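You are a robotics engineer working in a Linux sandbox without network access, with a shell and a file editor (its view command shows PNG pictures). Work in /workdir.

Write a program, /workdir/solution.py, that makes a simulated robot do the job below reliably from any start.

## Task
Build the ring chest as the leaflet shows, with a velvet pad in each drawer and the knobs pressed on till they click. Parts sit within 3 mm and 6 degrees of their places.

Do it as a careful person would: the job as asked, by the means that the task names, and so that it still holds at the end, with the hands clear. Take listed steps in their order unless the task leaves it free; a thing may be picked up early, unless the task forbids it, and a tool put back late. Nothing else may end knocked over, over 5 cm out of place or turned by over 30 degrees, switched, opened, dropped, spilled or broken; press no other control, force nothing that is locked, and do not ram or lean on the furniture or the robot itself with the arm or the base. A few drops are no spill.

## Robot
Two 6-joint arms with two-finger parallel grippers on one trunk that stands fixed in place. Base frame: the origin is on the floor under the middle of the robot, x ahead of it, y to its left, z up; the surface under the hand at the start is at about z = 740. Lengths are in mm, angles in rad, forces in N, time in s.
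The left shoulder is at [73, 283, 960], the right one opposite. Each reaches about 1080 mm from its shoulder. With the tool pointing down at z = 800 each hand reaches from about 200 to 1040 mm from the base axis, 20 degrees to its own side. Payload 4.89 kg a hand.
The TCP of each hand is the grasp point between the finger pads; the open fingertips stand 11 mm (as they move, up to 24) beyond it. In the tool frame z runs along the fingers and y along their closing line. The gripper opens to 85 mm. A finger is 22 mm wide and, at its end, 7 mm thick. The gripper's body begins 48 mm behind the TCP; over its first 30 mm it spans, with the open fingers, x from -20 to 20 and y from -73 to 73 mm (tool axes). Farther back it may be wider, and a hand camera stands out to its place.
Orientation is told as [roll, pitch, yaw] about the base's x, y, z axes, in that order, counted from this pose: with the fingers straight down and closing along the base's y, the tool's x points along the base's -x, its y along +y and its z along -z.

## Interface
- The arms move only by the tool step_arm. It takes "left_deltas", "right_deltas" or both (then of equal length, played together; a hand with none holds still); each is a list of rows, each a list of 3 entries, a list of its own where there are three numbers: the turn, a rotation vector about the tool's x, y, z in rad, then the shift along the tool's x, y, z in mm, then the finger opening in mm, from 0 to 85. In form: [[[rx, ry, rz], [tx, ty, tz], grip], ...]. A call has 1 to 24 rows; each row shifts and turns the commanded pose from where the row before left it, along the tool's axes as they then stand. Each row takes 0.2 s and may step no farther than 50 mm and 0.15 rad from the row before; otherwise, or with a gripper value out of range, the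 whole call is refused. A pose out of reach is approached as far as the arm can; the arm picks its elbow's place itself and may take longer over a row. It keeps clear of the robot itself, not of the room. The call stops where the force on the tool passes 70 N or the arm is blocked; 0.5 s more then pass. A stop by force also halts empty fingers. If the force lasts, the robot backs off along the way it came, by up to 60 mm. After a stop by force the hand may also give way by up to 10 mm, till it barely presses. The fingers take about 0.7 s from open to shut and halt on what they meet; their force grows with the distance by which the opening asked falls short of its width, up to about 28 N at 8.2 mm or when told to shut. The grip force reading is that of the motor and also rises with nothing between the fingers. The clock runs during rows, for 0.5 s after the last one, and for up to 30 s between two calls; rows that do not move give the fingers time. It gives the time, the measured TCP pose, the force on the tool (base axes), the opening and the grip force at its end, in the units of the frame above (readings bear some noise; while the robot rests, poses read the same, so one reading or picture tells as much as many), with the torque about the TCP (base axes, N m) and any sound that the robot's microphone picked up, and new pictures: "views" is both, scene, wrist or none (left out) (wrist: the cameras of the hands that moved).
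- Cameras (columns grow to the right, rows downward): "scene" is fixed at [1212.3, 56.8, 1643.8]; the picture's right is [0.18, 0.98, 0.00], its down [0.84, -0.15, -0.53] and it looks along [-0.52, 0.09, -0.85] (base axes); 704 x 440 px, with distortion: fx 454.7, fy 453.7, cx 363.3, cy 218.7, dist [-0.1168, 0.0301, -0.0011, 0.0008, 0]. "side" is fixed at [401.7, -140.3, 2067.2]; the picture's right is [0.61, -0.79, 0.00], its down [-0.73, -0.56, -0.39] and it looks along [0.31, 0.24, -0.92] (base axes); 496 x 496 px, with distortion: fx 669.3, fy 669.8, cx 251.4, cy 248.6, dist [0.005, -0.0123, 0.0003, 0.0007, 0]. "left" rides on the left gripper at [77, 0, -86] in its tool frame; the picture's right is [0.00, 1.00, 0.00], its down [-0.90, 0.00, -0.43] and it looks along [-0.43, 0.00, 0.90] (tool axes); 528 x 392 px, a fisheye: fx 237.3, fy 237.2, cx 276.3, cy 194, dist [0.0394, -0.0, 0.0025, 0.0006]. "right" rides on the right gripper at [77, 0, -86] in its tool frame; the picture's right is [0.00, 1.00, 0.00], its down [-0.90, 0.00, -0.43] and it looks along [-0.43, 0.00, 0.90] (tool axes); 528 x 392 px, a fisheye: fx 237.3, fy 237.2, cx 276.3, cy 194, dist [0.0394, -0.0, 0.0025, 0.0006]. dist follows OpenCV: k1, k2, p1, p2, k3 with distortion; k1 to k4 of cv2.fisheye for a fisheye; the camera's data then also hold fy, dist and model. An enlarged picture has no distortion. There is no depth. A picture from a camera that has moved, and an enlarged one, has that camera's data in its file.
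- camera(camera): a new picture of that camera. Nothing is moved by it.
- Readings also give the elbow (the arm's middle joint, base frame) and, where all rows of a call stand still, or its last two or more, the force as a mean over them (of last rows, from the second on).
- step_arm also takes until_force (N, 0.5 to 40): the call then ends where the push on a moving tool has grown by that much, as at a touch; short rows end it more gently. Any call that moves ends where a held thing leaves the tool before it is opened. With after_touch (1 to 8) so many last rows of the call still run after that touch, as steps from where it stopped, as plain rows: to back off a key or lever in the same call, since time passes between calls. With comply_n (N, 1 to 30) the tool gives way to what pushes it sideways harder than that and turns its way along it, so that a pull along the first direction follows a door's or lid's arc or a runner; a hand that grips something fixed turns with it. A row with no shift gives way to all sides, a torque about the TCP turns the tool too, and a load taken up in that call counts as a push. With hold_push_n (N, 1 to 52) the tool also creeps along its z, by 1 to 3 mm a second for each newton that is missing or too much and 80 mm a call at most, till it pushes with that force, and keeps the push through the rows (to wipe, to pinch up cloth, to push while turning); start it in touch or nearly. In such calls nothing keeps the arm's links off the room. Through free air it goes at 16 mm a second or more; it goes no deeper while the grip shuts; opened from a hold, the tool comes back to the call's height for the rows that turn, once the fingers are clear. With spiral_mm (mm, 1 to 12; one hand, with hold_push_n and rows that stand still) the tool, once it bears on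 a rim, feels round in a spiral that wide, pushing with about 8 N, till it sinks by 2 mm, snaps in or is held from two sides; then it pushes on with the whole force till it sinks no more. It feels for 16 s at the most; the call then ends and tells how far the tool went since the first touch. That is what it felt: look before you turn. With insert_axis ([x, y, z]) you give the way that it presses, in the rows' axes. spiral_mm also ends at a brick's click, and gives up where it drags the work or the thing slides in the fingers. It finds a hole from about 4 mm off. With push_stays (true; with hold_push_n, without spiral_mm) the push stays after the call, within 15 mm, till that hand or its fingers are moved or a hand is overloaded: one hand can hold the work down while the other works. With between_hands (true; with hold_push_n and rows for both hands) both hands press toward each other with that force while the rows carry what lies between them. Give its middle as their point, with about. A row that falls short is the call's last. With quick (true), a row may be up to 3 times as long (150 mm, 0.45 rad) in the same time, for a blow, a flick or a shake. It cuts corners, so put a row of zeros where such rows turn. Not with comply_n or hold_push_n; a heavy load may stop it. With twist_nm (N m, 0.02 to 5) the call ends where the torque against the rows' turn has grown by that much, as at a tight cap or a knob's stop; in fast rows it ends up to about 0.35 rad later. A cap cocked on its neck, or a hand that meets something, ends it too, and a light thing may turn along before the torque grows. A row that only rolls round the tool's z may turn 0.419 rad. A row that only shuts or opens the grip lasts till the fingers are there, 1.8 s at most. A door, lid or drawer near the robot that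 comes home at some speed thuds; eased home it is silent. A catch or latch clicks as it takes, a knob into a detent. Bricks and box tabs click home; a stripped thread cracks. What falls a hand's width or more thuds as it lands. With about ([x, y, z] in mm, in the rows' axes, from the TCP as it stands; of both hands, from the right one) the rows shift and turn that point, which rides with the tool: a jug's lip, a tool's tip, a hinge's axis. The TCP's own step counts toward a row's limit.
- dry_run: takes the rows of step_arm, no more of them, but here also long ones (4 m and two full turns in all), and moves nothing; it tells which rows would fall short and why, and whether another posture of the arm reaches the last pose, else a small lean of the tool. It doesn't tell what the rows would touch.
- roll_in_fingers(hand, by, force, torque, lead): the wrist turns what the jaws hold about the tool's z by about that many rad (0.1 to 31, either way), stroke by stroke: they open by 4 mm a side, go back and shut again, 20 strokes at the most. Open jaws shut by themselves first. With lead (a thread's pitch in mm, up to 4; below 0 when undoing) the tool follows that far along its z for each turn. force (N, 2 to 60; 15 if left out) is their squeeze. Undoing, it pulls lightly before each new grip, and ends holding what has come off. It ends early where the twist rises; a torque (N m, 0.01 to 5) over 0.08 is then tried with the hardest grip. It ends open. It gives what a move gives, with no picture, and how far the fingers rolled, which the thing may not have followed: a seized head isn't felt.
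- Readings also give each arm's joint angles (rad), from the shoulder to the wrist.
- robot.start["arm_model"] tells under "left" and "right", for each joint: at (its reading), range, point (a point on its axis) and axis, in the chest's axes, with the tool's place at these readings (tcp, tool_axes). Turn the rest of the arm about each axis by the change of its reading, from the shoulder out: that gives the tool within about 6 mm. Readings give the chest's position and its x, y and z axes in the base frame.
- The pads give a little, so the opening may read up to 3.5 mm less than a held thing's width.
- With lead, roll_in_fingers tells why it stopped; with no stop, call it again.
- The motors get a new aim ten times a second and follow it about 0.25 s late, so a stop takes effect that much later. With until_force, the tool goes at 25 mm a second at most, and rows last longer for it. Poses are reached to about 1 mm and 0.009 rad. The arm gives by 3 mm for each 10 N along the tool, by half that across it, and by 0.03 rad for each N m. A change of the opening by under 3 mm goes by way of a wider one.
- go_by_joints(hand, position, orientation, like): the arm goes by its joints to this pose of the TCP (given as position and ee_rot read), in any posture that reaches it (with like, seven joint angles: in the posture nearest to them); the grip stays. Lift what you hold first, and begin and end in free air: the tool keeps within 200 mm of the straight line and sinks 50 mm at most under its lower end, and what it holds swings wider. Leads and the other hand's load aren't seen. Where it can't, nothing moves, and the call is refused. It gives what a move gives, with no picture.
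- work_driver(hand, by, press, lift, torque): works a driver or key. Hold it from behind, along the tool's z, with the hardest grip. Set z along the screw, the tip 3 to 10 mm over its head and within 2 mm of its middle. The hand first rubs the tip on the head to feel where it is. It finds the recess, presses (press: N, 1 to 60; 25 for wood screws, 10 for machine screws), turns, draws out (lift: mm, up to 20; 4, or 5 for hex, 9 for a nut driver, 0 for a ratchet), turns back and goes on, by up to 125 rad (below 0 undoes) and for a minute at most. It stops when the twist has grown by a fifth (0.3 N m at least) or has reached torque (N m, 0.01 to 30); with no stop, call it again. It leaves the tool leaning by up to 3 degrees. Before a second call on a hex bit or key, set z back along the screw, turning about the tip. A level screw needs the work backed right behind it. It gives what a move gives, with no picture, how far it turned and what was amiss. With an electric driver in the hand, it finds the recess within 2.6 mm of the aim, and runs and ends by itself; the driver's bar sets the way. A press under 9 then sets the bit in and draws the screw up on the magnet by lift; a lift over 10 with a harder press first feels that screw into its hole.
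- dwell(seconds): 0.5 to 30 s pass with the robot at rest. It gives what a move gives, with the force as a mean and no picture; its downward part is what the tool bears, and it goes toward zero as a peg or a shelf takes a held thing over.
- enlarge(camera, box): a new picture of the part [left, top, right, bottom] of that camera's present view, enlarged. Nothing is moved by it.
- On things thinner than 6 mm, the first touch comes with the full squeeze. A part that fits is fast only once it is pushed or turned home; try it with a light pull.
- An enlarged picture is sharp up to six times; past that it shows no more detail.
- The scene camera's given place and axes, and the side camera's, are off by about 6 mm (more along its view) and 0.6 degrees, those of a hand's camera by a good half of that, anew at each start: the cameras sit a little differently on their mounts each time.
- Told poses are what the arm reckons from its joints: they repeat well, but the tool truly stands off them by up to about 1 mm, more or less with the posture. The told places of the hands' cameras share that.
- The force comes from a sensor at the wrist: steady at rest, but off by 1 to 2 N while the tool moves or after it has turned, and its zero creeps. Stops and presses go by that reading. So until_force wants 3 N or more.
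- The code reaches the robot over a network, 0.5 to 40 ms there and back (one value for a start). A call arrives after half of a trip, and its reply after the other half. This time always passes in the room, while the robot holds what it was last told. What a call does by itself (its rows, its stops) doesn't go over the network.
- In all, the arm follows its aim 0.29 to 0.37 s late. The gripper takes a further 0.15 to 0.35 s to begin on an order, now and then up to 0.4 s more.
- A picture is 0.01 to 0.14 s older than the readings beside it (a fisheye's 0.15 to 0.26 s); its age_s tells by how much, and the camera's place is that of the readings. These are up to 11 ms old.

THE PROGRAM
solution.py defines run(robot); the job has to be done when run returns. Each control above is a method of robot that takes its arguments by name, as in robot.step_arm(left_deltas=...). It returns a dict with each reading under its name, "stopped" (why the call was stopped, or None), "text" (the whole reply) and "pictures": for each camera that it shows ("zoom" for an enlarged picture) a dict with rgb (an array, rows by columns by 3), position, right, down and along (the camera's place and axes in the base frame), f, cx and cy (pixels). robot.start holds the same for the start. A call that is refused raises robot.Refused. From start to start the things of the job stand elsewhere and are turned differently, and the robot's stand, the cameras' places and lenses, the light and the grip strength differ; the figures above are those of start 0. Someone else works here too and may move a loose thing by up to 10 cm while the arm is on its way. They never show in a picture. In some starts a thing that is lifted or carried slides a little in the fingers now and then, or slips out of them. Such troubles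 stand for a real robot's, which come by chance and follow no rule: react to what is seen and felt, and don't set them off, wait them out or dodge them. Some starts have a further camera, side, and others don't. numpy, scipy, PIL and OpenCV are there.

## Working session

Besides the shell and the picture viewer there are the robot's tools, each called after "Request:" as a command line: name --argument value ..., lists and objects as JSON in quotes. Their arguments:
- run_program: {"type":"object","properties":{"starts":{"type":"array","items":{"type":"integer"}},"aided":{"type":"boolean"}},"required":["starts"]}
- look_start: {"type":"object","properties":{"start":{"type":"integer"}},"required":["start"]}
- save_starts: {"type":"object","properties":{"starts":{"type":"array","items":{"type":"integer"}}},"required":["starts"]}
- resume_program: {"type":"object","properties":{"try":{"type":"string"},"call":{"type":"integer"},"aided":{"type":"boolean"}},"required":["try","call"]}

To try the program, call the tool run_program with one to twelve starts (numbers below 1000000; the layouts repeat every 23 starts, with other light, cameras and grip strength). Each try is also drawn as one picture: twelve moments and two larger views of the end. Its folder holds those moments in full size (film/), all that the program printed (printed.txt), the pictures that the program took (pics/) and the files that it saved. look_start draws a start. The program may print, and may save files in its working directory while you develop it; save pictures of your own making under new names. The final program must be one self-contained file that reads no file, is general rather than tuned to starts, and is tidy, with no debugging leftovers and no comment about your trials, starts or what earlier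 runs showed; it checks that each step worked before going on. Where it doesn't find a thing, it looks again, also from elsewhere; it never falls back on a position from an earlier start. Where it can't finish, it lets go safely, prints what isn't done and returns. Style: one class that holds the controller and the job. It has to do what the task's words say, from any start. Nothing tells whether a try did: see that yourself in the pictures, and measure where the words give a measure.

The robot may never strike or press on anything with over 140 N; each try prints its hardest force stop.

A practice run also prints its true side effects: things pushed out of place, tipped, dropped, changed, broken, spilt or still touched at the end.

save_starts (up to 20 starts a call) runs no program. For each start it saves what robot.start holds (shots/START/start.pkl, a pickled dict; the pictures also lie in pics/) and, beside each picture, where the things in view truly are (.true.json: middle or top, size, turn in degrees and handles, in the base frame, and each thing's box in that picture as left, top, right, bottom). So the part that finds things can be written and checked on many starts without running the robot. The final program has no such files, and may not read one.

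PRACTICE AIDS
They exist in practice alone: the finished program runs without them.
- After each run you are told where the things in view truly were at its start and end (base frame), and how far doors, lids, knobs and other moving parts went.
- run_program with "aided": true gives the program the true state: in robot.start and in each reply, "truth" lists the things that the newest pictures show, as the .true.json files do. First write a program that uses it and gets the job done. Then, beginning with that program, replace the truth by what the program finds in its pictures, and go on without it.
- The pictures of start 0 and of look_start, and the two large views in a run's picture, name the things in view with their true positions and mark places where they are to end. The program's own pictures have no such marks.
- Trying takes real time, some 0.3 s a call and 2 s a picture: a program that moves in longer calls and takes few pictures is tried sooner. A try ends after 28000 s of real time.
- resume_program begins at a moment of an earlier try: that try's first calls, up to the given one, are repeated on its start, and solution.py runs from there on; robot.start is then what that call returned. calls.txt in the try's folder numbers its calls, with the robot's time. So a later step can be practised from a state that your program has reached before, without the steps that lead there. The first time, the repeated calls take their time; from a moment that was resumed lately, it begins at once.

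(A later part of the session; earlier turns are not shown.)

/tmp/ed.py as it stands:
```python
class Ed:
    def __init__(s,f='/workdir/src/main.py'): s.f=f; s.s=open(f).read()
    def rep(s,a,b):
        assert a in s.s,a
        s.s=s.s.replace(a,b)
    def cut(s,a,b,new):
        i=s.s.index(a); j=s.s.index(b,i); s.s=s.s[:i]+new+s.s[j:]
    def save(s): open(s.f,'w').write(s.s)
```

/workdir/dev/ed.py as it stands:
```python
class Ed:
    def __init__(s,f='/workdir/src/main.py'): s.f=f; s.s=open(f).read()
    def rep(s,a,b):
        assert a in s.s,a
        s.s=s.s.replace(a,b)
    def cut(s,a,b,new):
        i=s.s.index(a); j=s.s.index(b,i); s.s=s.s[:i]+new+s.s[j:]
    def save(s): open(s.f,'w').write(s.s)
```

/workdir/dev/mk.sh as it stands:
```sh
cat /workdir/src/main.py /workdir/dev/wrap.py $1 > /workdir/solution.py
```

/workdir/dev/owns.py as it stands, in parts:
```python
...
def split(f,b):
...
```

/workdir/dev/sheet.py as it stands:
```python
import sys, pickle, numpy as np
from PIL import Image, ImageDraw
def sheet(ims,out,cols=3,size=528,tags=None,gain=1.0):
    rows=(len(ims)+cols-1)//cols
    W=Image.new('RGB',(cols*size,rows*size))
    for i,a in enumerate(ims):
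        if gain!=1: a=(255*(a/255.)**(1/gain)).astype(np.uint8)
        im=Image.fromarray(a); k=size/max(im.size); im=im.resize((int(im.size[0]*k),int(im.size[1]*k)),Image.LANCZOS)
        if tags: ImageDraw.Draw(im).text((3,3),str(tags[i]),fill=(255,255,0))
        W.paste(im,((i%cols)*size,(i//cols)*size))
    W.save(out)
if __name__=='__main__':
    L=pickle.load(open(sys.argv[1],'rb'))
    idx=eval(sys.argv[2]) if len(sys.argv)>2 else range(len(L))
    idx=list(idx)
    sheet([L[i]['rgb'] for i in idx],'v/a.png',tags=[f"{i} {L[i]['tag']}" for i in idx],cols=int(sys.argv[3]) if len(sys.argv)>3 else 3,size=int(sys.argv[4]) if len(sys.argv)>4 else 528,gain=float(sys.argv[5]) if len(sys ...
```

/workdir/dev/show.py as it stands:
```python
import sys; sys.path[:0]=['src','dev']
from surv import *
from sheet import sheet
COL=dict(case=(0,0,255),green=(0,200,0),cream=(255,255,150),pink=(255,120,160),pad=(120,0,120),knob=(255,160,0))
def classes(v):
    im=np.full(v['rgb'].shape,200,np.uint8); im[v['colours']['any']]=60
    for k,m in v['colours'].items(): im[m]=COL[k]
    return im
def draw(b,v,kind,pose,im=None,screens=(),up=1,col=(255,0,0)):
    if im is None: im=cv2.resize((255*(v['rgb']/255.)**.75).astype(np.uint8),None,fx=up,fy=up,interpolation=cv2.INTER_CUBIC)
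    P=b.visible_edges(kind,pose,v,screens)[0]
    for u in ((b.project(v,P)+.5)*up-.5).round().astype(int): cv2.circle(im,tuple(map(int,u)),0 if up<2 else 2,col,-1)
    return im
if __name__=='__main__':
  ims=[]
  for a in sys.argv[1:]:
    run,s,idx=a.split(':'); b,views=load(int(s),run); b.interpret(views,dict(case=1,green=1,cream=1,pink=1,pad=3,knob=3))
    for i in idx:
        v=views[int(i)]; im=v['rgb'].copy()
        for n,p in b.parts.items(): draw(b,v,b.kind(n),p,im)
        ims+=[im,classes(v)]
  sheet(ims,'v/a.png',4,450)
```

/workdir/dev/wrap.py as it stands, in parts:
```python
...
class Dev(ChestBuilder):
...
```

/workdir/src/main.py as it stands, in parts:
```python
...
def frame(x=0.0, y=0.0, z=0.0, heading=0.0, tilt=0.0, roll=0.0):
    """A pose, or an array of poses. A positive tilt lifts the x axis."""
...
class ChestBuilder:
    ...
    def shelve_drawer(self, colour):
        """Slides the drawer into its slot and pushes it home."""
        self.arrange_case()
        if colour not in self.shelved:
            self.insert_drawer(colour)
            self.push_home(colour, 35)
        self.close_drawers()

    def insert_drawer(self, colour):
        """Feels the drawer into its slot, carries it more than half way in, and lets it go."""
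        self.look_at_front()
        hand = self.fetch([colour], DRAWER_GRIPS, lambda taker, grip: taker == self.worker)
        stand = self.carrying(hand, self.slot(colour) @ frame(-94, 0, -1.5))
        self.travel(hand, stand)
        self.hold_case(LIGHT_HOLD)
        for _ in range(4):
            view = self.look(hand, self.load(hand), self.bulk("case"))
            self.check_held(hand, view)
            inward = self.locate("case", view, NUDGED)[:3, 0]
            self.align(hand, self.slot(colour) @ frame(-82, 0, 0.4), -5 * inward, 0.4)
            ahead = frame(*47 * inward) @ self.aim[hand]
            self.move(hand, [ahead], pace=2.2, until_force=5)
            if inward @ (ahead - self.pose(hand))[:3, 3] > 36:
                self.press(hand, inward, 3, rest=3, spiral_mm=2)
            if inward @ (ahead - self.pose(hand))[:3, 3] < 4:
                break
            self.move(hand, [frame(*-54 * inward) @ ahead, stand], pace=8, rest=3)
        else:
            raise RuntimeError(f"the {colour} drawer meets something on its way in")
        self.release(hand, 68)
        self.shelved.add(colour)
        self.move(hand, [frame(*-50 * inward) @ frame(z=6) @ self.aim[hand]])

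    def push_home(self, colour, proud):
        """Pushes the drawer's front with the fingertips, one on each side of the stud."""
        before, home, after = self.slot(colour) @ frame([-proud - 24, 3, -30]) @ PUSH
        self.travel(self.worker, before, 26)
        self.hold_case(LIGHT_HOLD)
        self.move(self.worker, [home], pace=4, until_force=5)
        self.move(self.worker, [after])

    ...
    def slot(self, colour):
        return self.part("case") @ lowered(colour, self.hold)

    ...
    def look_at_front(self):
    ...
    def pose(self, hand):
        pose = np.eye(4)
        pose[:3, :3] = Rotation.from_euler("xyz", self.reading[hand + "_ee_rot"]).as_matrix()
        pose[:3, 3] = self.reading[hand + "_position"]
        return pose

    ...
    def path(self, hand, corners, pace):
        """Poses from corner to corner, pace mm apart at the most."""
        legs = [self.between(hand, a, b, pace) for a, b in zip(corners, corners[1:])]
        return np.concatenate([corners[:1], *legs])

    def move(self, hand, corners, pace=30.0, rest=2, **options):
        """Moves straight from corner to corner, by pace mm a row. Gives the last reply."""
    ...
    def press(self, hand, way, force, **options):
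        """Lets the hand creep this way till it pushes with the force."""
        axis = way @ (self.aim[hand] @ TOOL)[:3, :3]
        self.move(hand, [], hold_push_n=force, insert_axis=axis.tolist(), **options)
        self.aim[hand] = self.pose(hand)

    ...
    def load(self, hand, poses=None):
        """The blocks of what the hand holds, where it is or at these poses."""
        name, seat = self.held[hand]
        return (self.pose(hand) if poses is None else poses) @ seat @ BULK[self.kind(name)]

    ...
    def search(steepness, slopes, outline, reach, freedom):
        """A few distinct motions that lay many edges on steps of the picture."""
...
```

```bash
cd /workdir; grep -vE "touch|settled|lifted|share|proud" runs/036_start88/printed.txt | cut -c1-200 | sed -n '10,170p'
```

```text
#19 t=39.1   fit9 pad [4] match 0.66 d [ 0.03  0.13 -0.07] [0.24 0.12 0.04]
#19 t=39.1   fit10 pad [5] match 0.93 d [ 0.06 -0.02 -0.05] [-0.02  0.05 -0.01]
#19 t=39.1   fit11 pad [6] match 0.83 d [-0.13 -0.05  0.32] [ 0.21  0.09 -0.03]
#19 t=39.1   fit12 pad [7] match 0.85 d [ 0.04 -0.14 -0.04] [ 0.11 -0.05  0.  ]
#19 t=39.1   mount [-76.72   0.46  80.76] [ 1.13 -3.51  6.13] [-0.05 -0.12 -0.17] level 739.83
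#28 t=60.3   fit13 pad [8] match 0.86 d [0.87 3.57 4.07] [-0.19 -0.15 -0.04]
#28 t=60.3   fit14 pad [9] match 0.86 d [-1.06 -0.43  2.42] [0.05 0.05 0.01]
#28 t=60.3   fit15 pad [10] match 0.80 d [ 4.21 -3.09  3.91] [ 0.12  0.16 -0.07]
#28 t=60.3   fit16 pad [11] match 0.83 d [ 1.9  -1.17  4.96] [-0.02 -0.09 -0.02]
#28 t=60.3   fit17 pad [8] match 0.86 d [-0.04 -0.09  0.1 ] [-0.2  -0.1   0.02]
#28 t=60.3   fit18 pad [9] match 0.86 d [ 0.04  0.13 -0.06] [0.01 0.06 0.04]
#28 t=60.3   fit19 pad [10] match 0.80 d [ 0.05 -0.04 -0.05] [ 0.1   0.12 -0.01]
#28 t=60.3   fit20 pad [11] match 0.83 d [-0.03  0.01  0.11] [-0.05 -0.09  0.06]
#28 t=60.3   fit21 pad [8] match 0.87 d [-0.04 -0.09  0.09] [-0.2  -0.1   0.02]
#28 t=60.3   fit22 pad [9] match 0.86 d [ 0.04  0.12 -0.06] [0.   0.06 0.04]
#28 t=60.3   fit23 pad [10] match 0.80 d [ 0.05 -0.03 -0.06] [ 0.1   0.11 -0.01]
#28 t=60.3   fit24 pad [11] match 0.83 d [-0.03  0.02  0.11] [-0.06 -0.09  0.06]
#28 t=60.3   mount [-74.47   1.79  80.98] [2.54 0.12 5.23] [-0.01 -0.03 -0.05] level 740.07
#38 t=82.2 survey [12, 15] case(842,260,135) green(796,374,4) cream(708,470,1) pink(912,376,-14) pad0(824,-93,35) pad1(782,15,-34) pad2(893,67,-59) knob0(756,149,0) knob1(718,218,-0) knob2(696,-81,-0)
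#38 t=82.2 ===== the pad in the green drawer 117
#38 t=82.2 pick left pad 2 [893.16  67.06 772.96 -59.26   0.     0.  ]
#42 t=94.2   fit26 pad 2 [16] match 0.89 d [0.17 0.21 0.1 ] [0.   0.   0.01]
   #48 t=110.9 step_arm STOP stopped in row 16 (left hand): the held thing left the tool; the commanded pose is now the measured one
Trouble: the pad 2 slipped out of the fingers
#59 t=131.0 survey [17, 20] case(842,261,135) green(797,374,4) cream(708,471,1) pink(913,376,-14) pad0(824,-92,35) pad1(727,287,4) pad2(782,16,-34) knob0(756,149,0) knob1(718,218,0) knob2(697,-81,-0) 
#59 t=131.0 ===== the pad in the green drawer 161
#59 t=131.0 pick left pad 1 [726.75 287.27 772.97   4.06  -0.     0.  ]
#63 t=142.5   fit28 pad 1 [21] match 0.90 d [0.05 0.46 0.3 ] [ 0.   -0.   -0.05]
#69 t=153.7   fit29 pad [22] match 0.87 d [-0.5   0.13 -0.32] [-0.04  0.25  0.1 ]
#69 t=153.7   fit30 green [22] match 0.82 d [-0.41  0.16 -0.24] [-0.   -0.    0.06]
#71 t=158.5   fit31 pad [23] match 0.90 d [0.09 0.02 0.04] [-0.04 -0.18  0.03]
#75 t=164.7   fit32 green [24] match 0.81 d [ 0.08 -0.22  0.07] [0.   0.   0.01]
#75 t=164.7   fit33 pad [24] match 0.77 d [ 0.41 -0.45  0.46] [-0.32 -0.    0.24]
#86 t=184.9 survey [25, 28] case(842,260,135) green(796,374,4) cream(708,471,1) pink(913,376,-14) pad0(824,-92,35) pad1(782,16,-34) knob0(718,218,-0) knob1(696,-81,-0) knob2(756,149,-0) {'green'}
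#86 t=184.9 ===== the green drawer in the case 214
#86 t=184.9 pick left case [842.41 260.4  848.77 135.29  -0.    -0.  ]
#89 t=197.7   fit35 case [29] match 0.99 d [-0.28 -0.04 -0.26] [-0.   -0.    0.56]
#93 t=204.3 put left [860.   120.   740.07 -60.    -0.     0.  ]
#100 t=222.3   fit36 case [30] match 0.99 d [-0.67  0.4  -0.16] [-0.04 -0.06  0.22]
#100 t=222.3 pick left green [769.23 371.72 764.93   3.84  25.    -0.  ]
#103 t=227.3   fit37 green [31] match 0.90 d [ 0.3   0.74 -0.14] [-0.   -0.    0.03]
#114 t=254.3   fit38 case [32] match 0.80 d [-0.05 -0.41 -0.58] [ 0.   0.  -0.2]
#115 t=254.3   fit39 drawer [33] match 0.75 d [0.12 0.2  0.47] [ 0.15 -0.15  0.02]
#115 t=254.3   fit40 case [33] match 0.98 d [ 0.02 -0.22 -0.13] [-0.   -0.    0.04]
#118 t=261.5   fit41 drawer [34] match 0.77 d [0.   0.04 0.01] [ 0.01 -0.02  0.03]
#121 t=269.3   fit42 drawer [35] match 0.74 d [-2.96  0.02 -1.14] [-0.1  -2.07  0.2 ]
#121 t=269.3   fit43 case [35] match 0.98 d [-8.48 -0.23 -0.14] [-0.   -0.    0.05]
#125 t=278.1   fit44 drawer [36] match 0.73 d [ 0.06 -0.01  0.01] [-0.04 -0.02  0.01]
#127 t=304.7    spiral [47.81  0.54 -0.45] 24.7 s [-3.1, 2.1, 1.2] None
#139 t=328.7   fit45 case [37] match 1.00 d [ 5.41  1.39 -0.05] [ 0.02 -0.01 -0.06]
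#139 t=328.7   fit46 green [37] match 0.77 d [-3.08  0.07  0.19] [-0.    0.01  0.1 ]
#139 t=328.7   fit47 knob [37] match 0.25 d [ 0.31 -0.06 -0.31] [0. 0. 0.]
#146 t=346.4   fit48 case [38] match 0.75 d [ 0.05  0.08 -0.36] [-0.    0.   -0.07]
#155 t=365.0   fit49 case [39] match 0.96 d [ 0.9   0.09 -0.24] [-0.02  0.03  0.21]
#155 t=365.0   fit50 green [39] match 0.74 d [-0.19  0.31  0.17] [-0.    0.01  0.12]
#155 t=365.0   fit51 knob [39] match 0.34 d [-0.19  0.01  0.15] [-0.  0.  0.]
#165 t=385.2 survey [40, 43] case(860,123,-60) cream(708,471,1) pink(913,376,-14) pad0(824,-93,35) pad1(782,16,-34) knob0(718,218,-0) knob1(697,-81,-0) knob2(756,149,0) 
#165 t=385.2 ===== the pad in the cream drawer 432
#165 t=385.2 pick left pad 1 [781.98  15.57 773.01 -33.91   0.    -0.  ]
#169 t=397.4   fit53 pad 1 [44] match 0.87 d [-0.05 -0.48  0.56] [ 0.   -0.    0.12]
#177 t=416.9   fit54 pad [45] match 0.93 d [-0.16  0.18 -6.27] [0.08 0.02 0.18]
#177 t=416.9   fit55 cream [45] match 0.88 d [-0.19  0.11 -0.16] [ 0.   -0.    0.05]
#179 t=421.6   fit56 pad [46] match 0.93 d [-0.01  0.08  0.19] [ 0.05 -0.16  0.07]
#183 t=427.7   fit57 cream [47] match 0.84 d [ 0.15  0.62 -0.12] [-0.    0.    0.09]
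#183 t=427.7   fit58 pad [47] match 0.79 d [0.42 0.42 0.31] [ 0.01 -0.    0.02]
#194 t=447.0 survey [48, 51] case(860,123,-60) cream(711,471,1) pink(913,376,-13) pad0(824,-93,35) knob0(756,149,0) knob1(696,-82,-0) knob2(718,218,-0) {'cream'}
#194 t=447.0 ===== the cream drawer in the case 489
#197 t=456.0   fit60 case [52] match 0.92 d [0.51 0.06 0.06] [-0.02 -0.11  0.21]
#197 t=456.0 pick left cream [683.59 470.98 764.74   1.03  25.     0.  ]
#200 t=460.8   fit61 cream [53] match 0.86 d [-2.84  0.2   0.16] [-0.   -0.   -0.04]
#211 t=487.9   fit62 case [54] match 0.78 d [-0.28 -0.24 -0.37] [ 0.    0.   -0.26]
#212 t=487.9   fit63 drawer [55] match 0.80 d [ 0.12  0.16 -0.11] [ 0.13  0.13 -0.09]
#212 t=487.9   fit64 case [55] match 0.98 d [ 0.28  0.27 -0.22] [-0.   -0.    0.03]
#216 t=497.6   fit65 drawer [56] match 0.81 d [0.03 0.03 0.  ] [-0.02 -0.01  0.04]
#229 t=527.8   fit66 case [57] match 0.90 d [ 0.74 -0.22  0.01] [-0.08  0.03 -0.16]
#229 t=527.8   fit67 cream [57] match 0.70 d [-0.22  0.11  0.18] [-0.01  0.01  0.26]
#229 t=527.8   fit68 knob [57] match 0.31 d [-0.6  -0.04  0.45] [ 0. -0. -0.]
#229 t=527.8   fit69 green [57] match 0.75 d [-0.22  0.33  0.24] [-0.    0.02  0.19]
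#229 t=527.8   fit70 knob [57] match 0.32 d [-0.15  0.05  0.13] [-0. -0.  0.]
#239 t=549.3 survey [58, 61] case(860,122,-60) pink(913,376,-14) pad0(824,-92,35) knob0(718,218,-0) knob1(756,149,0) knob2(696,-81,-0) 
#239 t=549.3 ===== the pad in the pink drawer 616
#239 t=549.3 pick left pad 0 [820.14 -94.86 775.04  34.95  12.    -0.  ]
#243 t=562.0   fit72 pad 0 [62] match 0.85 d [ 0.09 -0.12  0.24] [-0.   -0.    0.18]
#251 t=582.4   fit73 pad [63] match 0.92 d [-0.58  0.26 -0.08] [0.21 0.32 0.17]
#251 t=582.4   fit74 pink [63] match 0.85 d [ 0.16 -0.33 -0.32] [0.   0.   0.16]
#255 t=591.8   fit75 pad [64] match 0.88 d [-0.   -0.01  0.24] [-0.02 -0.27  0.09]
#259 t=598.1   fit76 pink [65] match 0.83 d [ 0.07 -0.69  0.1 ] [-0.    0.   -0.04]
#259 t=598.1   fit77 pad [65] match 0.85 d [-0.07 -0.52  0.45] [-0.43  0.03  0.05]
#270 t=618.1 survey [66, 69] case(860,123,-60) pink(913,375,-14) knob0(718,218,0) knob1(696,-81,-0) knob2(756,149,0) {'pink'}
#270 t=618.1 ===== the pink drawer in the case 694
#273 t=627.4   fit79 case [70] match 0.86 d [ 0.33  0.03 -0.31] [-0.05  0.01  0.34]
#273 t=627.4 pick left pink [886.45 381.52 764.86 -13.52  25.     0.  ]
#276 t=632.1   fit80 pink [71] match 0.88 d [ 0.01 -0.14 -0.12] [-0.  -0.   0.1]
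#287 t=658.2   fit81 case [72] match 0.80 d [ 0.11 -0.12 -0.46] [ 0.   -0.   -0.14]
#288 t=658.2   fit82 drawer [73] match 0.79 d [0.27 0.28 0.  ] [ 0.21 -0.28  0.13]
#288 t=658.2   fit83 case [73] match 0.89 d [ 0.15  0.15 -0.31] [ 0.   -0.   -0.06]
#291 t=666.8   fit84 drawer [74] match 0.82 d [-0.02  0.02 -0.01] [-0.    0.01  0.02]
#304 t=697.6   fit85 case [75] match 0.89 d [ 0.66  0.36 -0.11] [ 0.03 -0.06 -0.05]
#304 t=697.6   fit86 pink [75] match 0.70 d [-0.42 -0.25  0.12] [-0.   0.   0.5]
#304 t=697.6   fit87 knob [75] match 0.14 d [-0.09 -0.03  0.03] [ 0. -0.  0.]
#304 t=697.6   fit88 cream [75] match 0.70 d [-0.31  0.1   0.16] [-0.01  0.01  0.26]
#304 t=697.6   fit89 knob [75] match 0.26 d [-0.56  0.01  0.43] [-0. -0.  0.]
#304 t=697.6   fit90 green [75] match 0.77 d [-0.21  0.3   0.2 ] [-0.    0.01  0.12]
#304 t=697.6   fit91 knob [75] match 0.28 d [-0.12  0.04  0.11] [-0.  0. -0.]
#314 t=722.0 survey [76, 79] case(861,122,-60) knob0(756,149,0) knob1(718,217,0) knob2(697,-81,-0) 
#314 t=722.0 ===== the knob on the green drawer 832
#317 t=731.9   fit93 case [80] match 0.82 d [-0.    0.15  0.77] [-0.04 -0.08  0.23]
#317 t=731.9   fit94 pink [80] match 0.78 d [-0.41 -0.23  0.14] [-0.   -0.    0.47]
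#317 t=731.9   fit95 knob [80] match 0.12 d [-0.06 -0.04  0.03] [ 0. -0.  0.]
#317 t=731.9   fit96 cream [80] match 0.76 d [-0.24  0.07  0.1 ] [-0.   -0.    0.14]
#317 t=731.9   fit97 knob [80] match 0.31 d [-0.58 -0.06  0.41] [ 0. -0.  0.]
#317 t=731.9   fit98 green [80] match 0.72 d [-0.29  0.27  0.2 ] [-0.    0.02  0.07]
#317 t=731.9   fit99 knob [80] match 0.30 d [-0.07  0.14  0.05] [-0.  0.  0.]
#317 t=731.9 pick left knob 0 [750.69 158.33 766.23 120.   -50.    -0.  ]
#321 t=747.7   fit100 knob [81] match 1.00 d [-0.08 -0.02 -0.07] [ 0. -0. -0.]
   #326 t=761.3 step_arm STOP stopped in row 24 (left hand): the held thing left the tool; the commanded pose is now the measured one
Trouble: the knob 0 slipped out of the fingers
#337 t=781.4 survey [82, 85] case(861,122,-60) knob0(774,226,-0) knob1(718,218,-0) knob2(696,-82,0) 
#337 t=781.4 ===== the knob on the green drawer 911
#337 t=781.4 pick left knob 0 [ 766.07  218.18  766.23 -135.    -50.     -0.  ]
#341 t=795.4   fit102 knob [86] match 1.00 d [-0.15 -0.01 -0.1 ] [-0. -0. -0.]
#341 t=795.4 pick left knob 0 [778.54 239.94 763.43  75.   -60.    -0.  ]
#344 t=805.0   fit103 knob [87] match 0.98 d [-0.03 -0.01 -0.13] [-0. -0.  0.]
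solution.py:664: UserWarning: Gimbal lock detected. Setting third angle to zero since it is not possible to uniquely determine all angles.
  self.put_down(hand, spot @ next_rest)
#348 t=811.5 put left [772.72 280.14 747.33   0.    90.    75.  ]
#356 t=832.0   fit104 case [88] match 0.81 d [ 0.36 -0.07 -0.  ] [-0.08 -0.08  0.19]
#356 t=832.0   fit105 pink [88] match 0.76 d [-0.46 -0.25  0.12] [-0.    0.    0.42]
#356 t=832.0   fit106 knob [88] match 0.17 d [-0.23  0.04  0.1 ] [-0. -0.  0.]
#356 t=832.0   fit107 cream [88] match 0.70 d [-0.45  0.1   0.28] [-0.    0.02  0.21]
#356 t=832.0   fit108 knob [88] match 0.28 d [-0.58  0.    0.42] [-0. -0.  0.]
#356 t=832.0   fit109 green [88] match 0.75 d [-0.22  0.32  0.23] [-0.    0.01  0.14]
#356 t=832.0   fit110 knob [88] match 0.36 d [-0.16 -0.01  0.13] [0. 0. 0.]
#356 t=832.0 pick left knob 1 [721.08 228.7  766.24  75.   -50.     0.  ]
#360 t=847.3   fit111 knob [89] match 0.98 d [-0.05 -0.01  0.04] [ 0. -0.  0.]
#371 t=875.5   fit112 case [90] match 0.75 d [0.11 0.2  0.04] [ 0.   0.  -0.2]
#372 t=875.5   fit113 case [91] match 0.77 d [-0.28  0.01 -0.18] [ 0.   -0.   -0.22]
#372 t=875.5   fit114 green [91] match 0.69 d [-0.28  0.21 -0.01] [-0.   -0.   -0.06]
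#374 t=880.4   fit115 knob [92] match 1.00 d [-0.52  0.22  0.26] [ 0.14 -0.17 -0.04]
#377 t=886.7   fit116 knob [93] match 1.00 d [-0.04 -0.01 -0.12] [ 0.05 -0.    0.01]
   #378 t=889.7 step_arm  heard: snap
#387 t=906.8   fit117 case [94] match 0.83 d [ 1.93  0.5  -0.05] [0.01 0.05 0.08]
#387 t=906.8   fit118 pink [94] match 0.76 d [-0.42 -0.3   0.15] [0.   0.   0.35]
#387 t=906.8   fit119 knob [94] match 0.16 d [-0.16 -0.02  0.08] [ 0. -0.  0.]
#387 t=906.8   fit120 cream [94] match 0.70 d [-0.29  0.04  0.13] [-0.    0.01  0.09]
#387 t=906.8   fit121 knob [94] match 0.35 d [-0.59  0.11  0.44] [-0. -0. -0.]
#387 t=906.8   fit122 green [94] match 0.79 d [-0.11  0.39  0.21] [-0.    0.   -0.03]
#387 t=906.8   fit123 knob [94] match 0.82 d [-0.12  0.    0.05] [-0.  0.  0.]
#397 t=931.8 survey [95, 98] case(862,121,-60) knob0(696,-82,-0) knob1(771,271,-0) 
#397 t=931.8 ===== the knob on the cream drawer 1121
#400 t=942.4   fit125 case [99] match 0.84 d [ 0.55 -0.01 -0.06] [ 0.   -0.09  0.24]
#400 t=942.4   fit126 pink [99] match 0.79 d [-0.45 -0.29  0.15] [-0.   0.   0.4]
#400 t=942.4   fit127 knob [99] match 0.16 d [-0.28  0.11  0.14] [-0. -0. -0.]
#400 t=942.4   fit128 cream [99] match 0.75 d [-0.26  0.04  0.11] [-0.    0.    0.13]
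#400 t=942.4   fit129 knob [99] match 0.27 d [-0.57  0.    0.42] [-0. -0.  0.]
#400 t=942.4   fit130 green [99] match 0.81 d [-0.18  0.35  0.2 ] [ 0.    0.01 -0.04]
#400 t=942.4   fit131 knob [99] match 0.86 d [-0.09 -0.01  0.04] [-0.  0.  0.]
#400 t=942.4 pick left knob 1 [ 762.85  263.03  766.24 -135.    -50.      0.  ]
#403 t=957.1   fit132 knob [100] match 0.84 d [-0.04 -0.74  0.02] [-4.9 -0.  -0. ]
#403 t=957.1 pick left knob 0 [693.44 -70.62 766.48 105.   -50.     0.  ]
#406 t=967.5   fit133 knob [101] match 0.98 d [-0.06 -0.02 -0.  ] [-0. -0.  0.]
```

```bash
cd /workdir; awk '/#114 t/,/#146 t/' runs/036_start88/printed.txt | cut -c1-330; echo; sed -n 14,45p runs/036_start95/printed.txt | cut -c1-200; echo; grep -B14 -A6 "the case isn't" runs/036_start89/printed.txt | cut -c1-200; python3 dev/rep.py 036_start88 40 42 43 44
```

```text
#114 t=254.3   fit38 case [32] match 0.80 d [-0.05 -0.41 -0.58] [ 0.   0.  -0.2]
#115 t=254.3   fit39 drawer [33] match 0.75 d [0.12 0.2  0.47] [ 0.15 -0.15  0.02]
#115 t=254.3   fit40 case [33] match 0.98 d [ 0.02 -0.22 -0.13] [-0.   -0.    0.04]
#117 t=261.5   settled 2 [-0.29 -0.17  0.18] [-0.07  0.21 -0.18]
#118 t=261.5   fit41 drawer [34] match 0.77 d [0.   0.04 0.01] [ 0.01 -0.02  0.03]
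#119 t=266.6    touch left short [-8.27  0.24  3.69] F [0.6, -0.8, -0.7] True [0.6, -2.5, 8.3]
#121 t=269.3   fit42 drawer [35] match 0.74 d [-2.96  0.02 -1.14] [-0.1  -2.07  0.2 ]
#121 t=269.3   fit43 case [35] match 0.98 d [-8.48 -0.23 -0.14] [-0.   -0.    0.05]
#124 t=278.1   settled 3 [0.09 0.1  0.3 ] [0.01 0.02 0.01]
#125 t=278.1   fit44 drawer [36] match 0.73 d [ 0.06 -0.01  0.01] [-0.04 -0.02  0.01]
#126 t=280.0    touch left short [-37.79  -0.1   15.47] F [0.0, -0.7, 0.0] True [0.3, -0.8, 8.5]
   #127 t=304.7 step_arm  the left tool went since the first touch: [2.4, -2.1, -0.7]
#127 t=304.7    spiral [47.81  0.54 -0.45] 24.7 s [-3.1, 2.1, 1.2] None
#132 t=314.8    touch left short [-0.76 -0.31 -0.31] F [-0.7, 0.8, 0.2] False [-0.9, -2.1, 9.6]
#139 t=328.7   fit45 case [37] match 1.00 d [ 5.41  1.39 -0.05] [ 0.02 -0.01 -0.06]
#139 t=328.7   fit46 green [37] match 0.77 d [-3.08  0.07  0.19] [-0.    0.01  0.1 ]
#139 t=328.7   fit47 knob [37] match 0.25 d [ 0.31 -0.06 -0.31] [0. 0. 0.]
#139 t=328.7   proud 3.1 green
#144 t=342.7    touch right short [ 4.84  0.4  11.5 ] F [0.2, 0.2, 1.5] True [-0.1, 0.7, -0.3]
#146 t=346.4   fit48 case [38] match 0.75 d [ 0.05  0.08 -0.36] [-0.    0.   -0.07]

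#19 t=37.9   mount [-75.46   3.13  83.89] [ 3.88 -0.2   3.57] [-0.01  0.05 -0.02] level 739.94
#28 t=57.6   fit13 pad [8] match 0.00 d [-14.12   5.44  -7.6 ] [-0.   -0.02 -1.61]
#28 t=57.6   fit14 pad [9] match 0.01 d [-3.82 -4.83 -3.54] [ 0.01 -0.02  0.55]
#28 t=57.6   fit15 pad [10] match 0.02 d [-13.26  -8.39  -4.49] [ 0.   -0.19 -1.57]
#28 t=57.6   fit16 pad [11] match 0.06 d [-15.19   0.4   -1.43] [ 0.   -0.06  0.05]
#28 t=57.6   fit17 pad [8] match 0.00 d [-3.97 -1.85 -1.46] [ 0.01 -0.02 -1.59]
#28 t=57.6   fit18 pad [9] match 0.00 d [ 0.45  1.54 -1.78] [-0.03 -0.    1.01]
#28 t=57.6   fit19 pad [10] match 0.03 d [-4.38 -1.79 -4.41] [-0.01 -0.23 -1.75]
#28 t=57.6   fit20 pad [11] match 0.00 d [ 1.97 -0.11 -1.29] [ 0.   -0.01 -0.64]
#28 t=57.6   fit21 pad [8] match 0.02 d [-2.51 -1.72 -1.47] [ 0.01 -0.02 -0.45]
#28 t=57.6   fit22 pad [9] match 0.00 d [ 3.51 -3.39 -0.49] [ 0.01 -0.   -0.47]
#28 t=57.6   fit23 pad [10] match 0.00 d [-0.72 -3.33 -4.22] [ 0.    0.01 -0.51]
#28 t=57.6   fit24 pad [11] match 0.08 d [ 3.61 -3.27 -0.32] [ 0.   -0.    0.16]
Trouble: the right camera's views of the pad 0 don't agree
#38 t=78.4 survey [12, 15] case(800,233,-132) green(703,352,-18) cream(734,448,-3) pink(849,400,-22) pad0(762,67,43) pad1(953,-63,2) pad2(709,-170,-6) knob0(893,194,0) knob1(700,-122,-0) knob2(685,19,
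#46 t=96.0   fit26 pad [16] match 0.75 d [-2.56 -1.85 -4.  ] [-0.17  0.   -0.13]
#46 t=96.0   fit27 pad [17] match 0.92 d [ 1.34 -1.76 -3.39] [ 0.23 -0.01  0.07]
#46 t=96.0   fit28 pad [18] match 0.71 d [-0.1  -0.07 -3.12] [ 0.09  0.52 -0.08]
#46 t=96.0   fit29 pad [19] match 0.75 d [-0.95 -1.54 -4.18] [ 0.16 -0.06 -0.08]
#46 t=96.0   fit30 pad [16] match 0.81 d [ 0.02 -0.3  -0.48] [-0.13 -0.07  0.04]
#46 t=96.0   fit31 pad [17] match 0.92 d [ 0.51  0.03 -0.35] [ 0.08 -0.03  0.11]
#46 t=96.0   fit32 pad [18] match 0.78 d [ 0.09 -0.02 -0.07] [0.21 0.2  0.05]
#46 t=96.0   fit33 pad [19] match 0.82 d [ 0.24 -0.03 -0.41] [ 0.16 -0.17  0.07]
#46 t=96.0   fit34 pad [16] match 0.82 d [-0.03 -0.1  -0.13] [-0.08 -0.03  0.02]
#46 t=96.0   fit35 pad [17] match 0.90 d [ 0.17  0.09 -0.1 ] [0.06 0.01 0.07]
#46 t=96.0   fit36 pad [18] match 0.78 d [-0.11 -0.19  0.27] [0.17 0.19 0.02]
#46 t=96.0   fit37 pad [19] match 0.84 d [ 0.05  0.   -0.04] [ 0.15 -0.12  0.04]
#46 t=96.0   mount [-78.13   1.39  90.11] [ 1.8   1.05 -4.15] [-0.03 -0.12 -0.13] level 739.94
#56 t=118.2 survey [20, 23] case(800,233,-131) green(700,353,-18) cream(734,448,-3) pink(848,401,-23) pad0(708,-171,-6) pad1(762,66,43) pad2(953,-61,2) knob0(894,194,0) knob1(699,-122,-0) knob2(685,19
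#56 t=118.2 ===== the pad in the green drawer 164
#56 t=118.2 pick left pad 1 [762.26  66.3  773.04  43.48  -0.    -0.  ]
#60 t=131.2   fit39 pad 1 [24] match 0.87 d [-1.36  0.46  0.61] [ 0.   -0.    0.02]

#71 t=157.4   fit31 pad [23] match 0.84 d [-0.01 -0.    0.19] [-0.07 -0.09  0.01]
#72 t=160.4    touch left short [0.95 0.61 1.2 ] F [0.0, 1.1, 0.7] True 
#75 t=164.0   fit32 green [24] match 0.76 d [0.21 0.34 0.1 ] [0.   0.   0.01]
#75 t=164.0   fit33 pad [24] match 0.50 d [ 0.02 -0.13  0.29] [-0.33 -0.11 -0.13]
#87 t=186.9 survey [25, 28] case(857,-161,6) green(705,105,1) cream(696,189,-2) pink(815,136,-4) pad0(717,-239,2) pad1(949,74,-18) knob0(785,-56,-0) knob1(710,-66,0) knob2(886,-293,-0) {'green'}
#87 t=186.9 ===== the green drawer in the case 219
#87 t=186.9 pick right case [ 857.11 -160.87  849.01    5.53    0.     -0.  ]
#89 t=192.6   fit35 case [29] match 0.91 d [ 0.89 -0.17 -0.2 ] [ 0.   -0.    0.12]
#89 t=192.6     share any right 0.93
#91 t=196.3    touch right short [ 0.43  0.42 -0.33] F [0.2, -0.5, 0.0] False 
#93 t=199.4     lifted, width 72.4 True
#93 t=199.4 put right [ 840.   -180.    740.31  -30.     -0.      0.  ]
#95 t=204.0    touch right short [-0.11  0.4   1.29] F [-0.1, -0.2, 2.6] False 
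#100 t=215.9   fit36 case [30] match 0.28 d [12.93  0.68 -0.01] [ 0.01 -0.07  1.49]
Trouble: the case isn't where it was seen
#110 t=236.7 survey [31, 34] case(892,-224,-30) green(705,104,1) cream(696,189,-2) pink(816,135,-4) pad0(717,-239,2) pad1(949,73,-18) knob0(711,-65,0) knob1(785,-57,-0) knob2(886,-295,0) {'green'}
#110 t=236.7 ===== the green drawer in the case 263
#113 t=248.3   fit38 case [35] match 0.97 d [-0.29  1.39  0.36] [ 0.03 -0.13  0.45]
#113 t=248.3 pick left green [678.37 103.86 764.76   1.    25.    -0.  ]
#116 t=253.0   fit39 green [36] match 0.89 d [-0.89  1.47  0.23] [ 0.   -0.   -0.02]
#118 t=256.7    touch left short [ 0.46  0.06 -0.07] F [-0.4, -0.3, -0.1] False 
```

View /workdir/v/a.png

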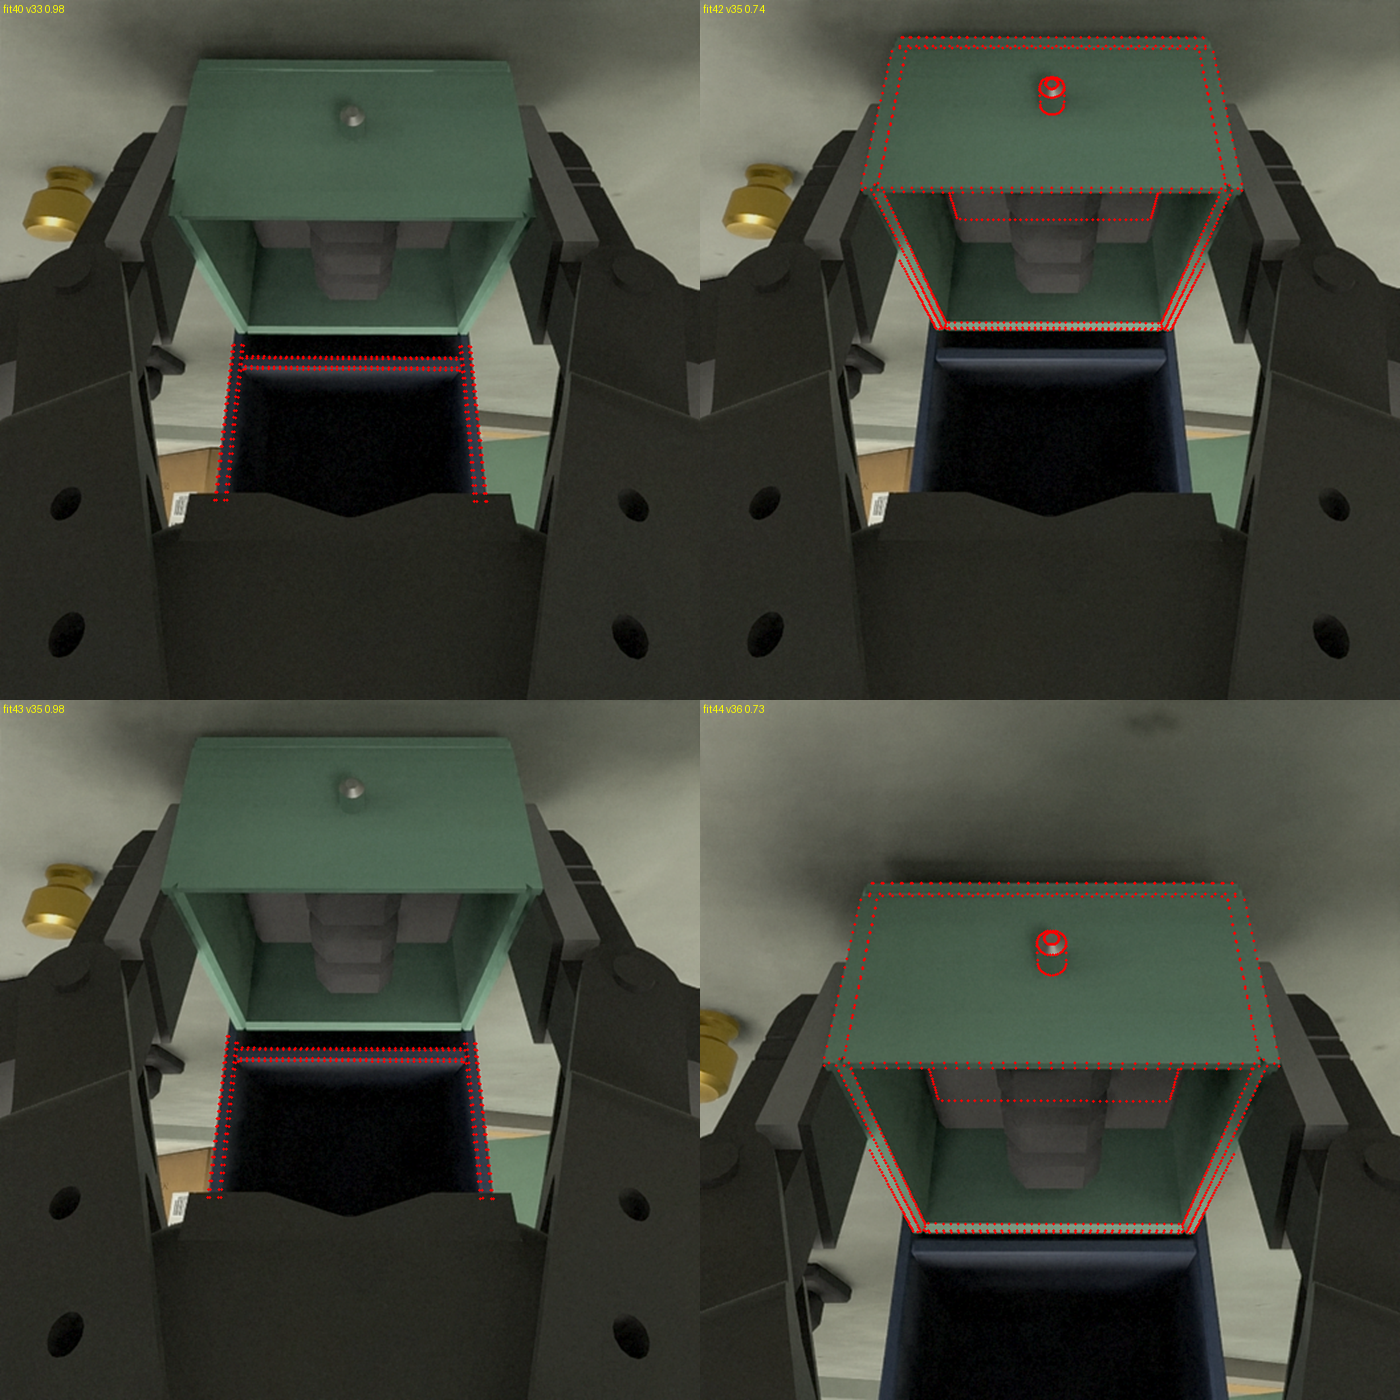

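```bash
cd /workdir; cat > /tmp/sl.py <<'E'
import glob,re,sys,pickle
sys.path[:0]=['src','dev']
from main import *
np.set_printoptions(precision=0,suppress=True,linewidth=200)
for d in sorted(glob.glob('runs/0[23]*')):
    t=open(d+'/printed.txt').read()
    if 'slipped' not in t or not glob.glob(d+'/log.pkl') or d[5:8]<'025': continue
    L=pickle.load(open(d+'/log.pkl','rb'))
    for m in L['moves']:
        if m['held'] and 'end' not in m:
            h=m['hand']
            if h not in m['held']: continue
            name,seat=m['held'][h]; end=(m['corners'][-1] if len(m['corners']) else m['start'])
            a=(m['start']@seat)[:3,3]; b=(end@seat)[:3,3]
            nxt=[x for x in L['moves'] if x['n']>m['n'] and x['hand']==h][0]; c=(nxt['start']@seat)[:3,3]
            print(d[5:],m['n'],name,'from',a,'to',b,'lost at',c,'done %.0f left %.0f'%(norm(c-a),norm(c-b)),re.findall(r'END.*',t))
E
python3 /tmp/sl.py
```

```text
025_start46 304 knob 0 from [834. 111. 747.] to [725. 178. 784.] lost at [766. 256. 765.] done 161 left 90 ['END 3 3 3 1598']
025_start48 296 knob 1 from [792.  15. 748.] to [776. -72. 785.] lost at [776. -72. 785.] done 96 left 1 ['END 3 3 0 1643']
033_start63 313 knob 0 from [720. -49. 749.] to [800. -18. 786.] lost at [723.   5. 764.] done 56 left 84 ['END 3 3 3 1606']
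033_start67 991 knob 0 from [851.  91. 759.] to [1016.  179.  748.] lost at [887. 182. 766.] done 98 left 130 ['END 3 3 0 3246']
035_start74 555 knob 0 from [ 851. -224.  747.] to [753. 128. 785.] lost at [706.  -6. 767.] done 263 left 143 ['END 3 3 3 2548']
035_start76 384 knob 0 from [971. 281. 748.] to [734. 109. 854.] lost at [789. 205. 749.] done 198 left 153 ['END 3 3 3 1494']
035_start78 329 knob 1 from [739.  89. 748.] to [880. 110. 820.] lost at [780. 120. 761.] done 53 left 116 ['END 3 3 3 1433']
036_start88 46 pad 2 from [893.  67. 748.] to [841. 377. 785.] lost at [772. 332. 787.] done 294 left 83 ['END 3 3 3 1721']
036_start88 325 knob 0 from [756. 149. 748.] to [830. 175. 786.] lost at [783. 224. 764.] done 81 left 71 ['END 3 3 3 1721']
036_start88 419 knob 0 from [831. 173. 819.] to [831. 173. 819.] lost at [831. 173. 819.] done 1 left 1 ['END 3 3 3 1721']
036_start88 484 knob 1 from [830. 241. 748.] to [777. 144. 819.] lost at [827. 240. 766.] done 19 left 121 ['END 3 3 3 1721']
036_start89 45 pad 0 from [875. -41. 748.] to [750. 105. 785.] lost at [781.  79. 785.] done 157 left 40 ['END 3 3 3 1298']
```

```bash
cd /workdir; python3 - <<'E'
import sys; sys.path.insert(0,'dev')
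from ed import Ed
e=Ed('src/main.py')
e.rep('''            self.insert_drawer(colour)
            self.push_home(colour, 35)
''','''            proud = self.insert_drawer(colour)
            self.push_home(colour, proud)
''')
e.rep('''        """Feels the drawer into its slot, carries it more than half way in, and lets it go."""
        self.look_at_front()
''','''        """Feels the drawer about half way into its slot and lets go. Gives how far it stands out."""
        def proud():
            return -(inv(self.slot(colour)) @ self.pose(hand) @ self.held[hand][1])[0, 3]

        self.look_at_front()
''')
e.save()
E
grep -h -A1 "settled" runs/03[356]_*/printed.txt > /dev/null; cat > /tmp/i.py <<'E'
import glob,re,numpy as np
S=[]
for d in sorted(glob.glob('runs/03[1356]_*')):
    L=open(d+'/printed.txt').read().split('\n')
    for i,l in enumerate(L):
        if 'touch left' in l and ' drawer [' in L[i-1]:
            s=np.linalg.norm(np.array(re.search(r'short \[(.*?)\]',l)[1].split(),float)); S.append((round(s,1),d[5:],'True' in l))
S.sort(); print(len(S)); print([s for s in S if s[0]>2.5])
E
python3 /tmp/i.py; git -C /workdir status 2>/dev/null | head -1
```

```text
129
[(np.float64(9.1), '036_start88', True), (np.float64(11.7), '031_start53', True), (np.float64(13.0), '031_start60', True), (np.float64(14.8), '031_start55', True), (np.float64(37.8), '031_start56', True), (np.float64(40.0), '035_start77', True), (np.float64(40.2), '035_start82', True), (np.float64(40.8), '035_start83', True), (np.float64(40.8), '036_start88', True), (np.float64(41.0), '031_start54', True), (np.float64(41.4), '031_start55', True), (np.float64(41.7), '031_start61', True), (np.float64(41.8), '031_start54', True), (np.float64(41.8), '031_start56', True), (np.float64(41.9), '036_start87',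 True), (np.float64(42.1), '031_start55', True), (np.float64(42.1), '031_start56', True), (np.float64(42.3), '031_start54', True), (np.float64(42.3), '036_start74', True), (np.float64(42.5), '031_start54', True), (np.float64(42.8), '031_start56', True), (np.float64(42.9), '031_start54', True), (np.float64(42.9), '031_start55', True), (np.float64(42.9), '031_start56', True), (np.float64(42.9), '031_start56', True), (np.float64(42.9), '035_start84', True), (np.float64(43.1), '031_start54', True), (np.float64(43.5), '031_start55', True), (np.float64(43.5), '031_start58', True), (np.float64(45.3), '031_start56', True)]
```

```bash
cd /workdir; python3 - <<'E'
import sys; sys.path.insert(0,'dev')
from ed import Ed
e=Ed('src/main.py')
e.rep('''        """Feels the drawer about half way into its slot and lets go. Gives how far it stands out."""
''','''        """Feels the drawer half way into its slot and lets it go. Gives how far it stands out."""
''')
e.rep('''            if inward @ (ahead - self.pose(hand))[:3, 3] > 36:
                self.press(hand, inward, 3, rest=3, spiral_mm=2)
            if inward @ (ahead - self.pose(hand))[:3, 3] < 4:
                break
''','''            if proud() > 71:
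                self.press(hand, inward, 3, rest=3, spiral_mm=2)
            if (rest := proud()) < 50:
                break
''')
e.rep('''        self.move(hand, [frame(*-50 * inward) @ frame(z=6) @ self.aim[hand]])
''','''        self.move(hand, [frame(*-50 * inward) @ frame(z=6) @ self.aim[hand]])
        return rest
''')
e.save()
E
sed -n '/def shelve_drawer/,/def close_drawers/p' src/main.py; awk 'length>100' src/main.py
```

```text
    def shelve_drawer(self, colour):
        """Slides the drawer into its slot and pushes it home."""
        self.arrange_case()
        if colour not in self.shelved:
            proud = self.insert_drawer(colour)
            self.push_home(colour, proud)
        self.close_drawers()

    def insert_drawer(self, colour):
        """Feels the drawer half way into its slot and lets it go. Gives how far it stands out."""
        def proud():
            return -(inv(self.slot(colour)) @ self.pose(hand) @ self.held[hand][1])[0, 3]

        self.look_at_front()
        hand = self.fetch([colour], DRAWER_GRIPS, lambda taker, grip: taker == self.worker)
        stand = self.carrying(hand, self.slot(colour) @ frame(-94, 0, -1.5))
        self.travel(hand, stand)
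        self.hold_case(LIGHT_HOLD)
        for _ in range(4):
            view = self.look(hand, self.load(hand), self.bulk("case"))
            self.check_held(hand, view)
            inward = self.locate("case", view, NUDGED)[:3, 0]
            self.align(hand, self.slot(colour) @ frame(-82, 0, 0.4), -5 * inward, 0.4)
            ahead = frame(*47 * inward) @ self.aim[hand]
            self.move(hand, [ahead], pace=2.2, until_force=5)
            if proud() > 71:
                self.press(hand, inward, 3, rest=3, spiral_mm=2)
            if (rest := proud()) < 50:
                break
            self.move(hand, [frame(*-54 * inward) @ ahead, stand], pace=8, rest=3)
        else:
            raise RuntimeError(f"the {colour} drawer meets something on its way in")
        self.release(hand, 68)
        self.shelved.add(colour)
        self.move(hand, [frame(*-50 * inward) @ frame(z=6) @ self.aim[hand]])
        return rest

    def push_home(self, colour, proud):
        """Pushes the drawer's front with the fingertips, one on each side of the stud."""
        before, home, after = self.slot(colour) @ frame([-proud - 24, 3, -30]) @ PUSH
        self.travel(self.worker, before, 26)
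        self.hold_case(LIGHT_HOLD)
        self.move(self.worker, [home], pace=4, until_force=5)
        self.move(self.worker, [after])

    def close_drawers(self):
```

```bash
cd /workdir; python3 - <<'E'
import sys; sys.path.insert(0,'dev')
from ed import Ed
e=Ed('src/main.py')
e.rep('''        def proud():
''','''        def outside():
''')
e.rep('''            if proud() > 71:
                self.press(hand, inward, 3, rest=3, spiral_mm=2)
            if (rest := proud()) < 50:
''','''            if outside() > 71:
                self.press(hand, inward, 3, rest=3, spiral_mm=2)
            proud = outside()
            if proud < 50:
''')
e.rep("        return rest\n","        return proud\n")
e.save()
E
cat > /tmp/r.py <<'E'
RESUME=('036_start88',86)
_sl=Dev.steps_left
Dev.steps_left=lambda s:[x for x in _sl(s) if x[2]=='green' and 'knob' not in x[0]]
E
sh dev/mk.sh /tmp/r.py
```

```text
(no output)
```

Request:
resume_program --try "036_start88" --call 86

```text
start 88: the program ran to its end; ended at 307 s after 52 calls; force stops 0; side effects: none; picture: runs/037_start88/film.png
truly, at the start (base frame, mm): ring chest case middle [843.0, 260.0, 796.0], turned 46.0 degrees; ring drawer middle [794.0, 374.0, 755.0], turned -86.0 degrees; velvet ring pad middle [781.0, 15.0, 751.0], turned -124.0 degrees; ring drawer middle [705.0, 471.0, 755.0], turned -89.0 degrees; velvet ring pad middle [824.0, -93.0, 751.0], turned 125.0 degrees; ring drawer middle [910.0, 376.0, 755.0], turned -104.0 degrees; velvet ring pad middle [893.0, 67.0, 751.0], turned 31.0 degrees; brass drawer knob middle [756.0, 149.0, 748.0], turned -172.0 degrees; brass drawer knob middle [718.0, 218.0, 748.0], turned 106.0 degrees; brass drawer knob middle [696.0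, -81.0, 748.0], turned 99.0 degrees
truly, at the end (base frame, mm): ring chest case middle [860.0, 119.0, 796.0], turned -150.0 degrees; ring drawer middle [857.0, 125.0, 761.0], turned -150.0 degrees; velvet ring pad middle [781.0, 15.0, 751.0], turned -124.0 degrees; ring drawer middle [705.0, 471.0, 755.0], turned -89.0 degrees; velvet ring pad middle [824.0, -93.0, 751.0], turned 125.0 degrees; ring drawer middle [910.0, 376.0, 755.0], turned -104.0 degrees; velvet ring pad middle [858.0, 123.0, 760.0], turned 30.0 degrees; brass drawer knob middle [756.0, 149.0, 748.0], turned -172.0 degrees; brass drawer knob middle [718.0, 218.0, 748.0], turned 106.0 degrees; brass drawer knob middle [696.0, -81.0, 748.0], turned 99.0 degrees
                                                                                                                                                                                                                                                                                                                                                                                                                                                                                                                                                                                                                                                                                                                                                                                                                                                                                                                                                                                                                                                                                                                                                                                                                                                                                                                                                                                                                                                                                                                                                                                                                                                                                                                    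                                                                                                                                                                                                                                                                                                                                                                                                                                                                                                                                                                                                                                                                                                                                                                                                                                                                 
END 1 1 0 154
```

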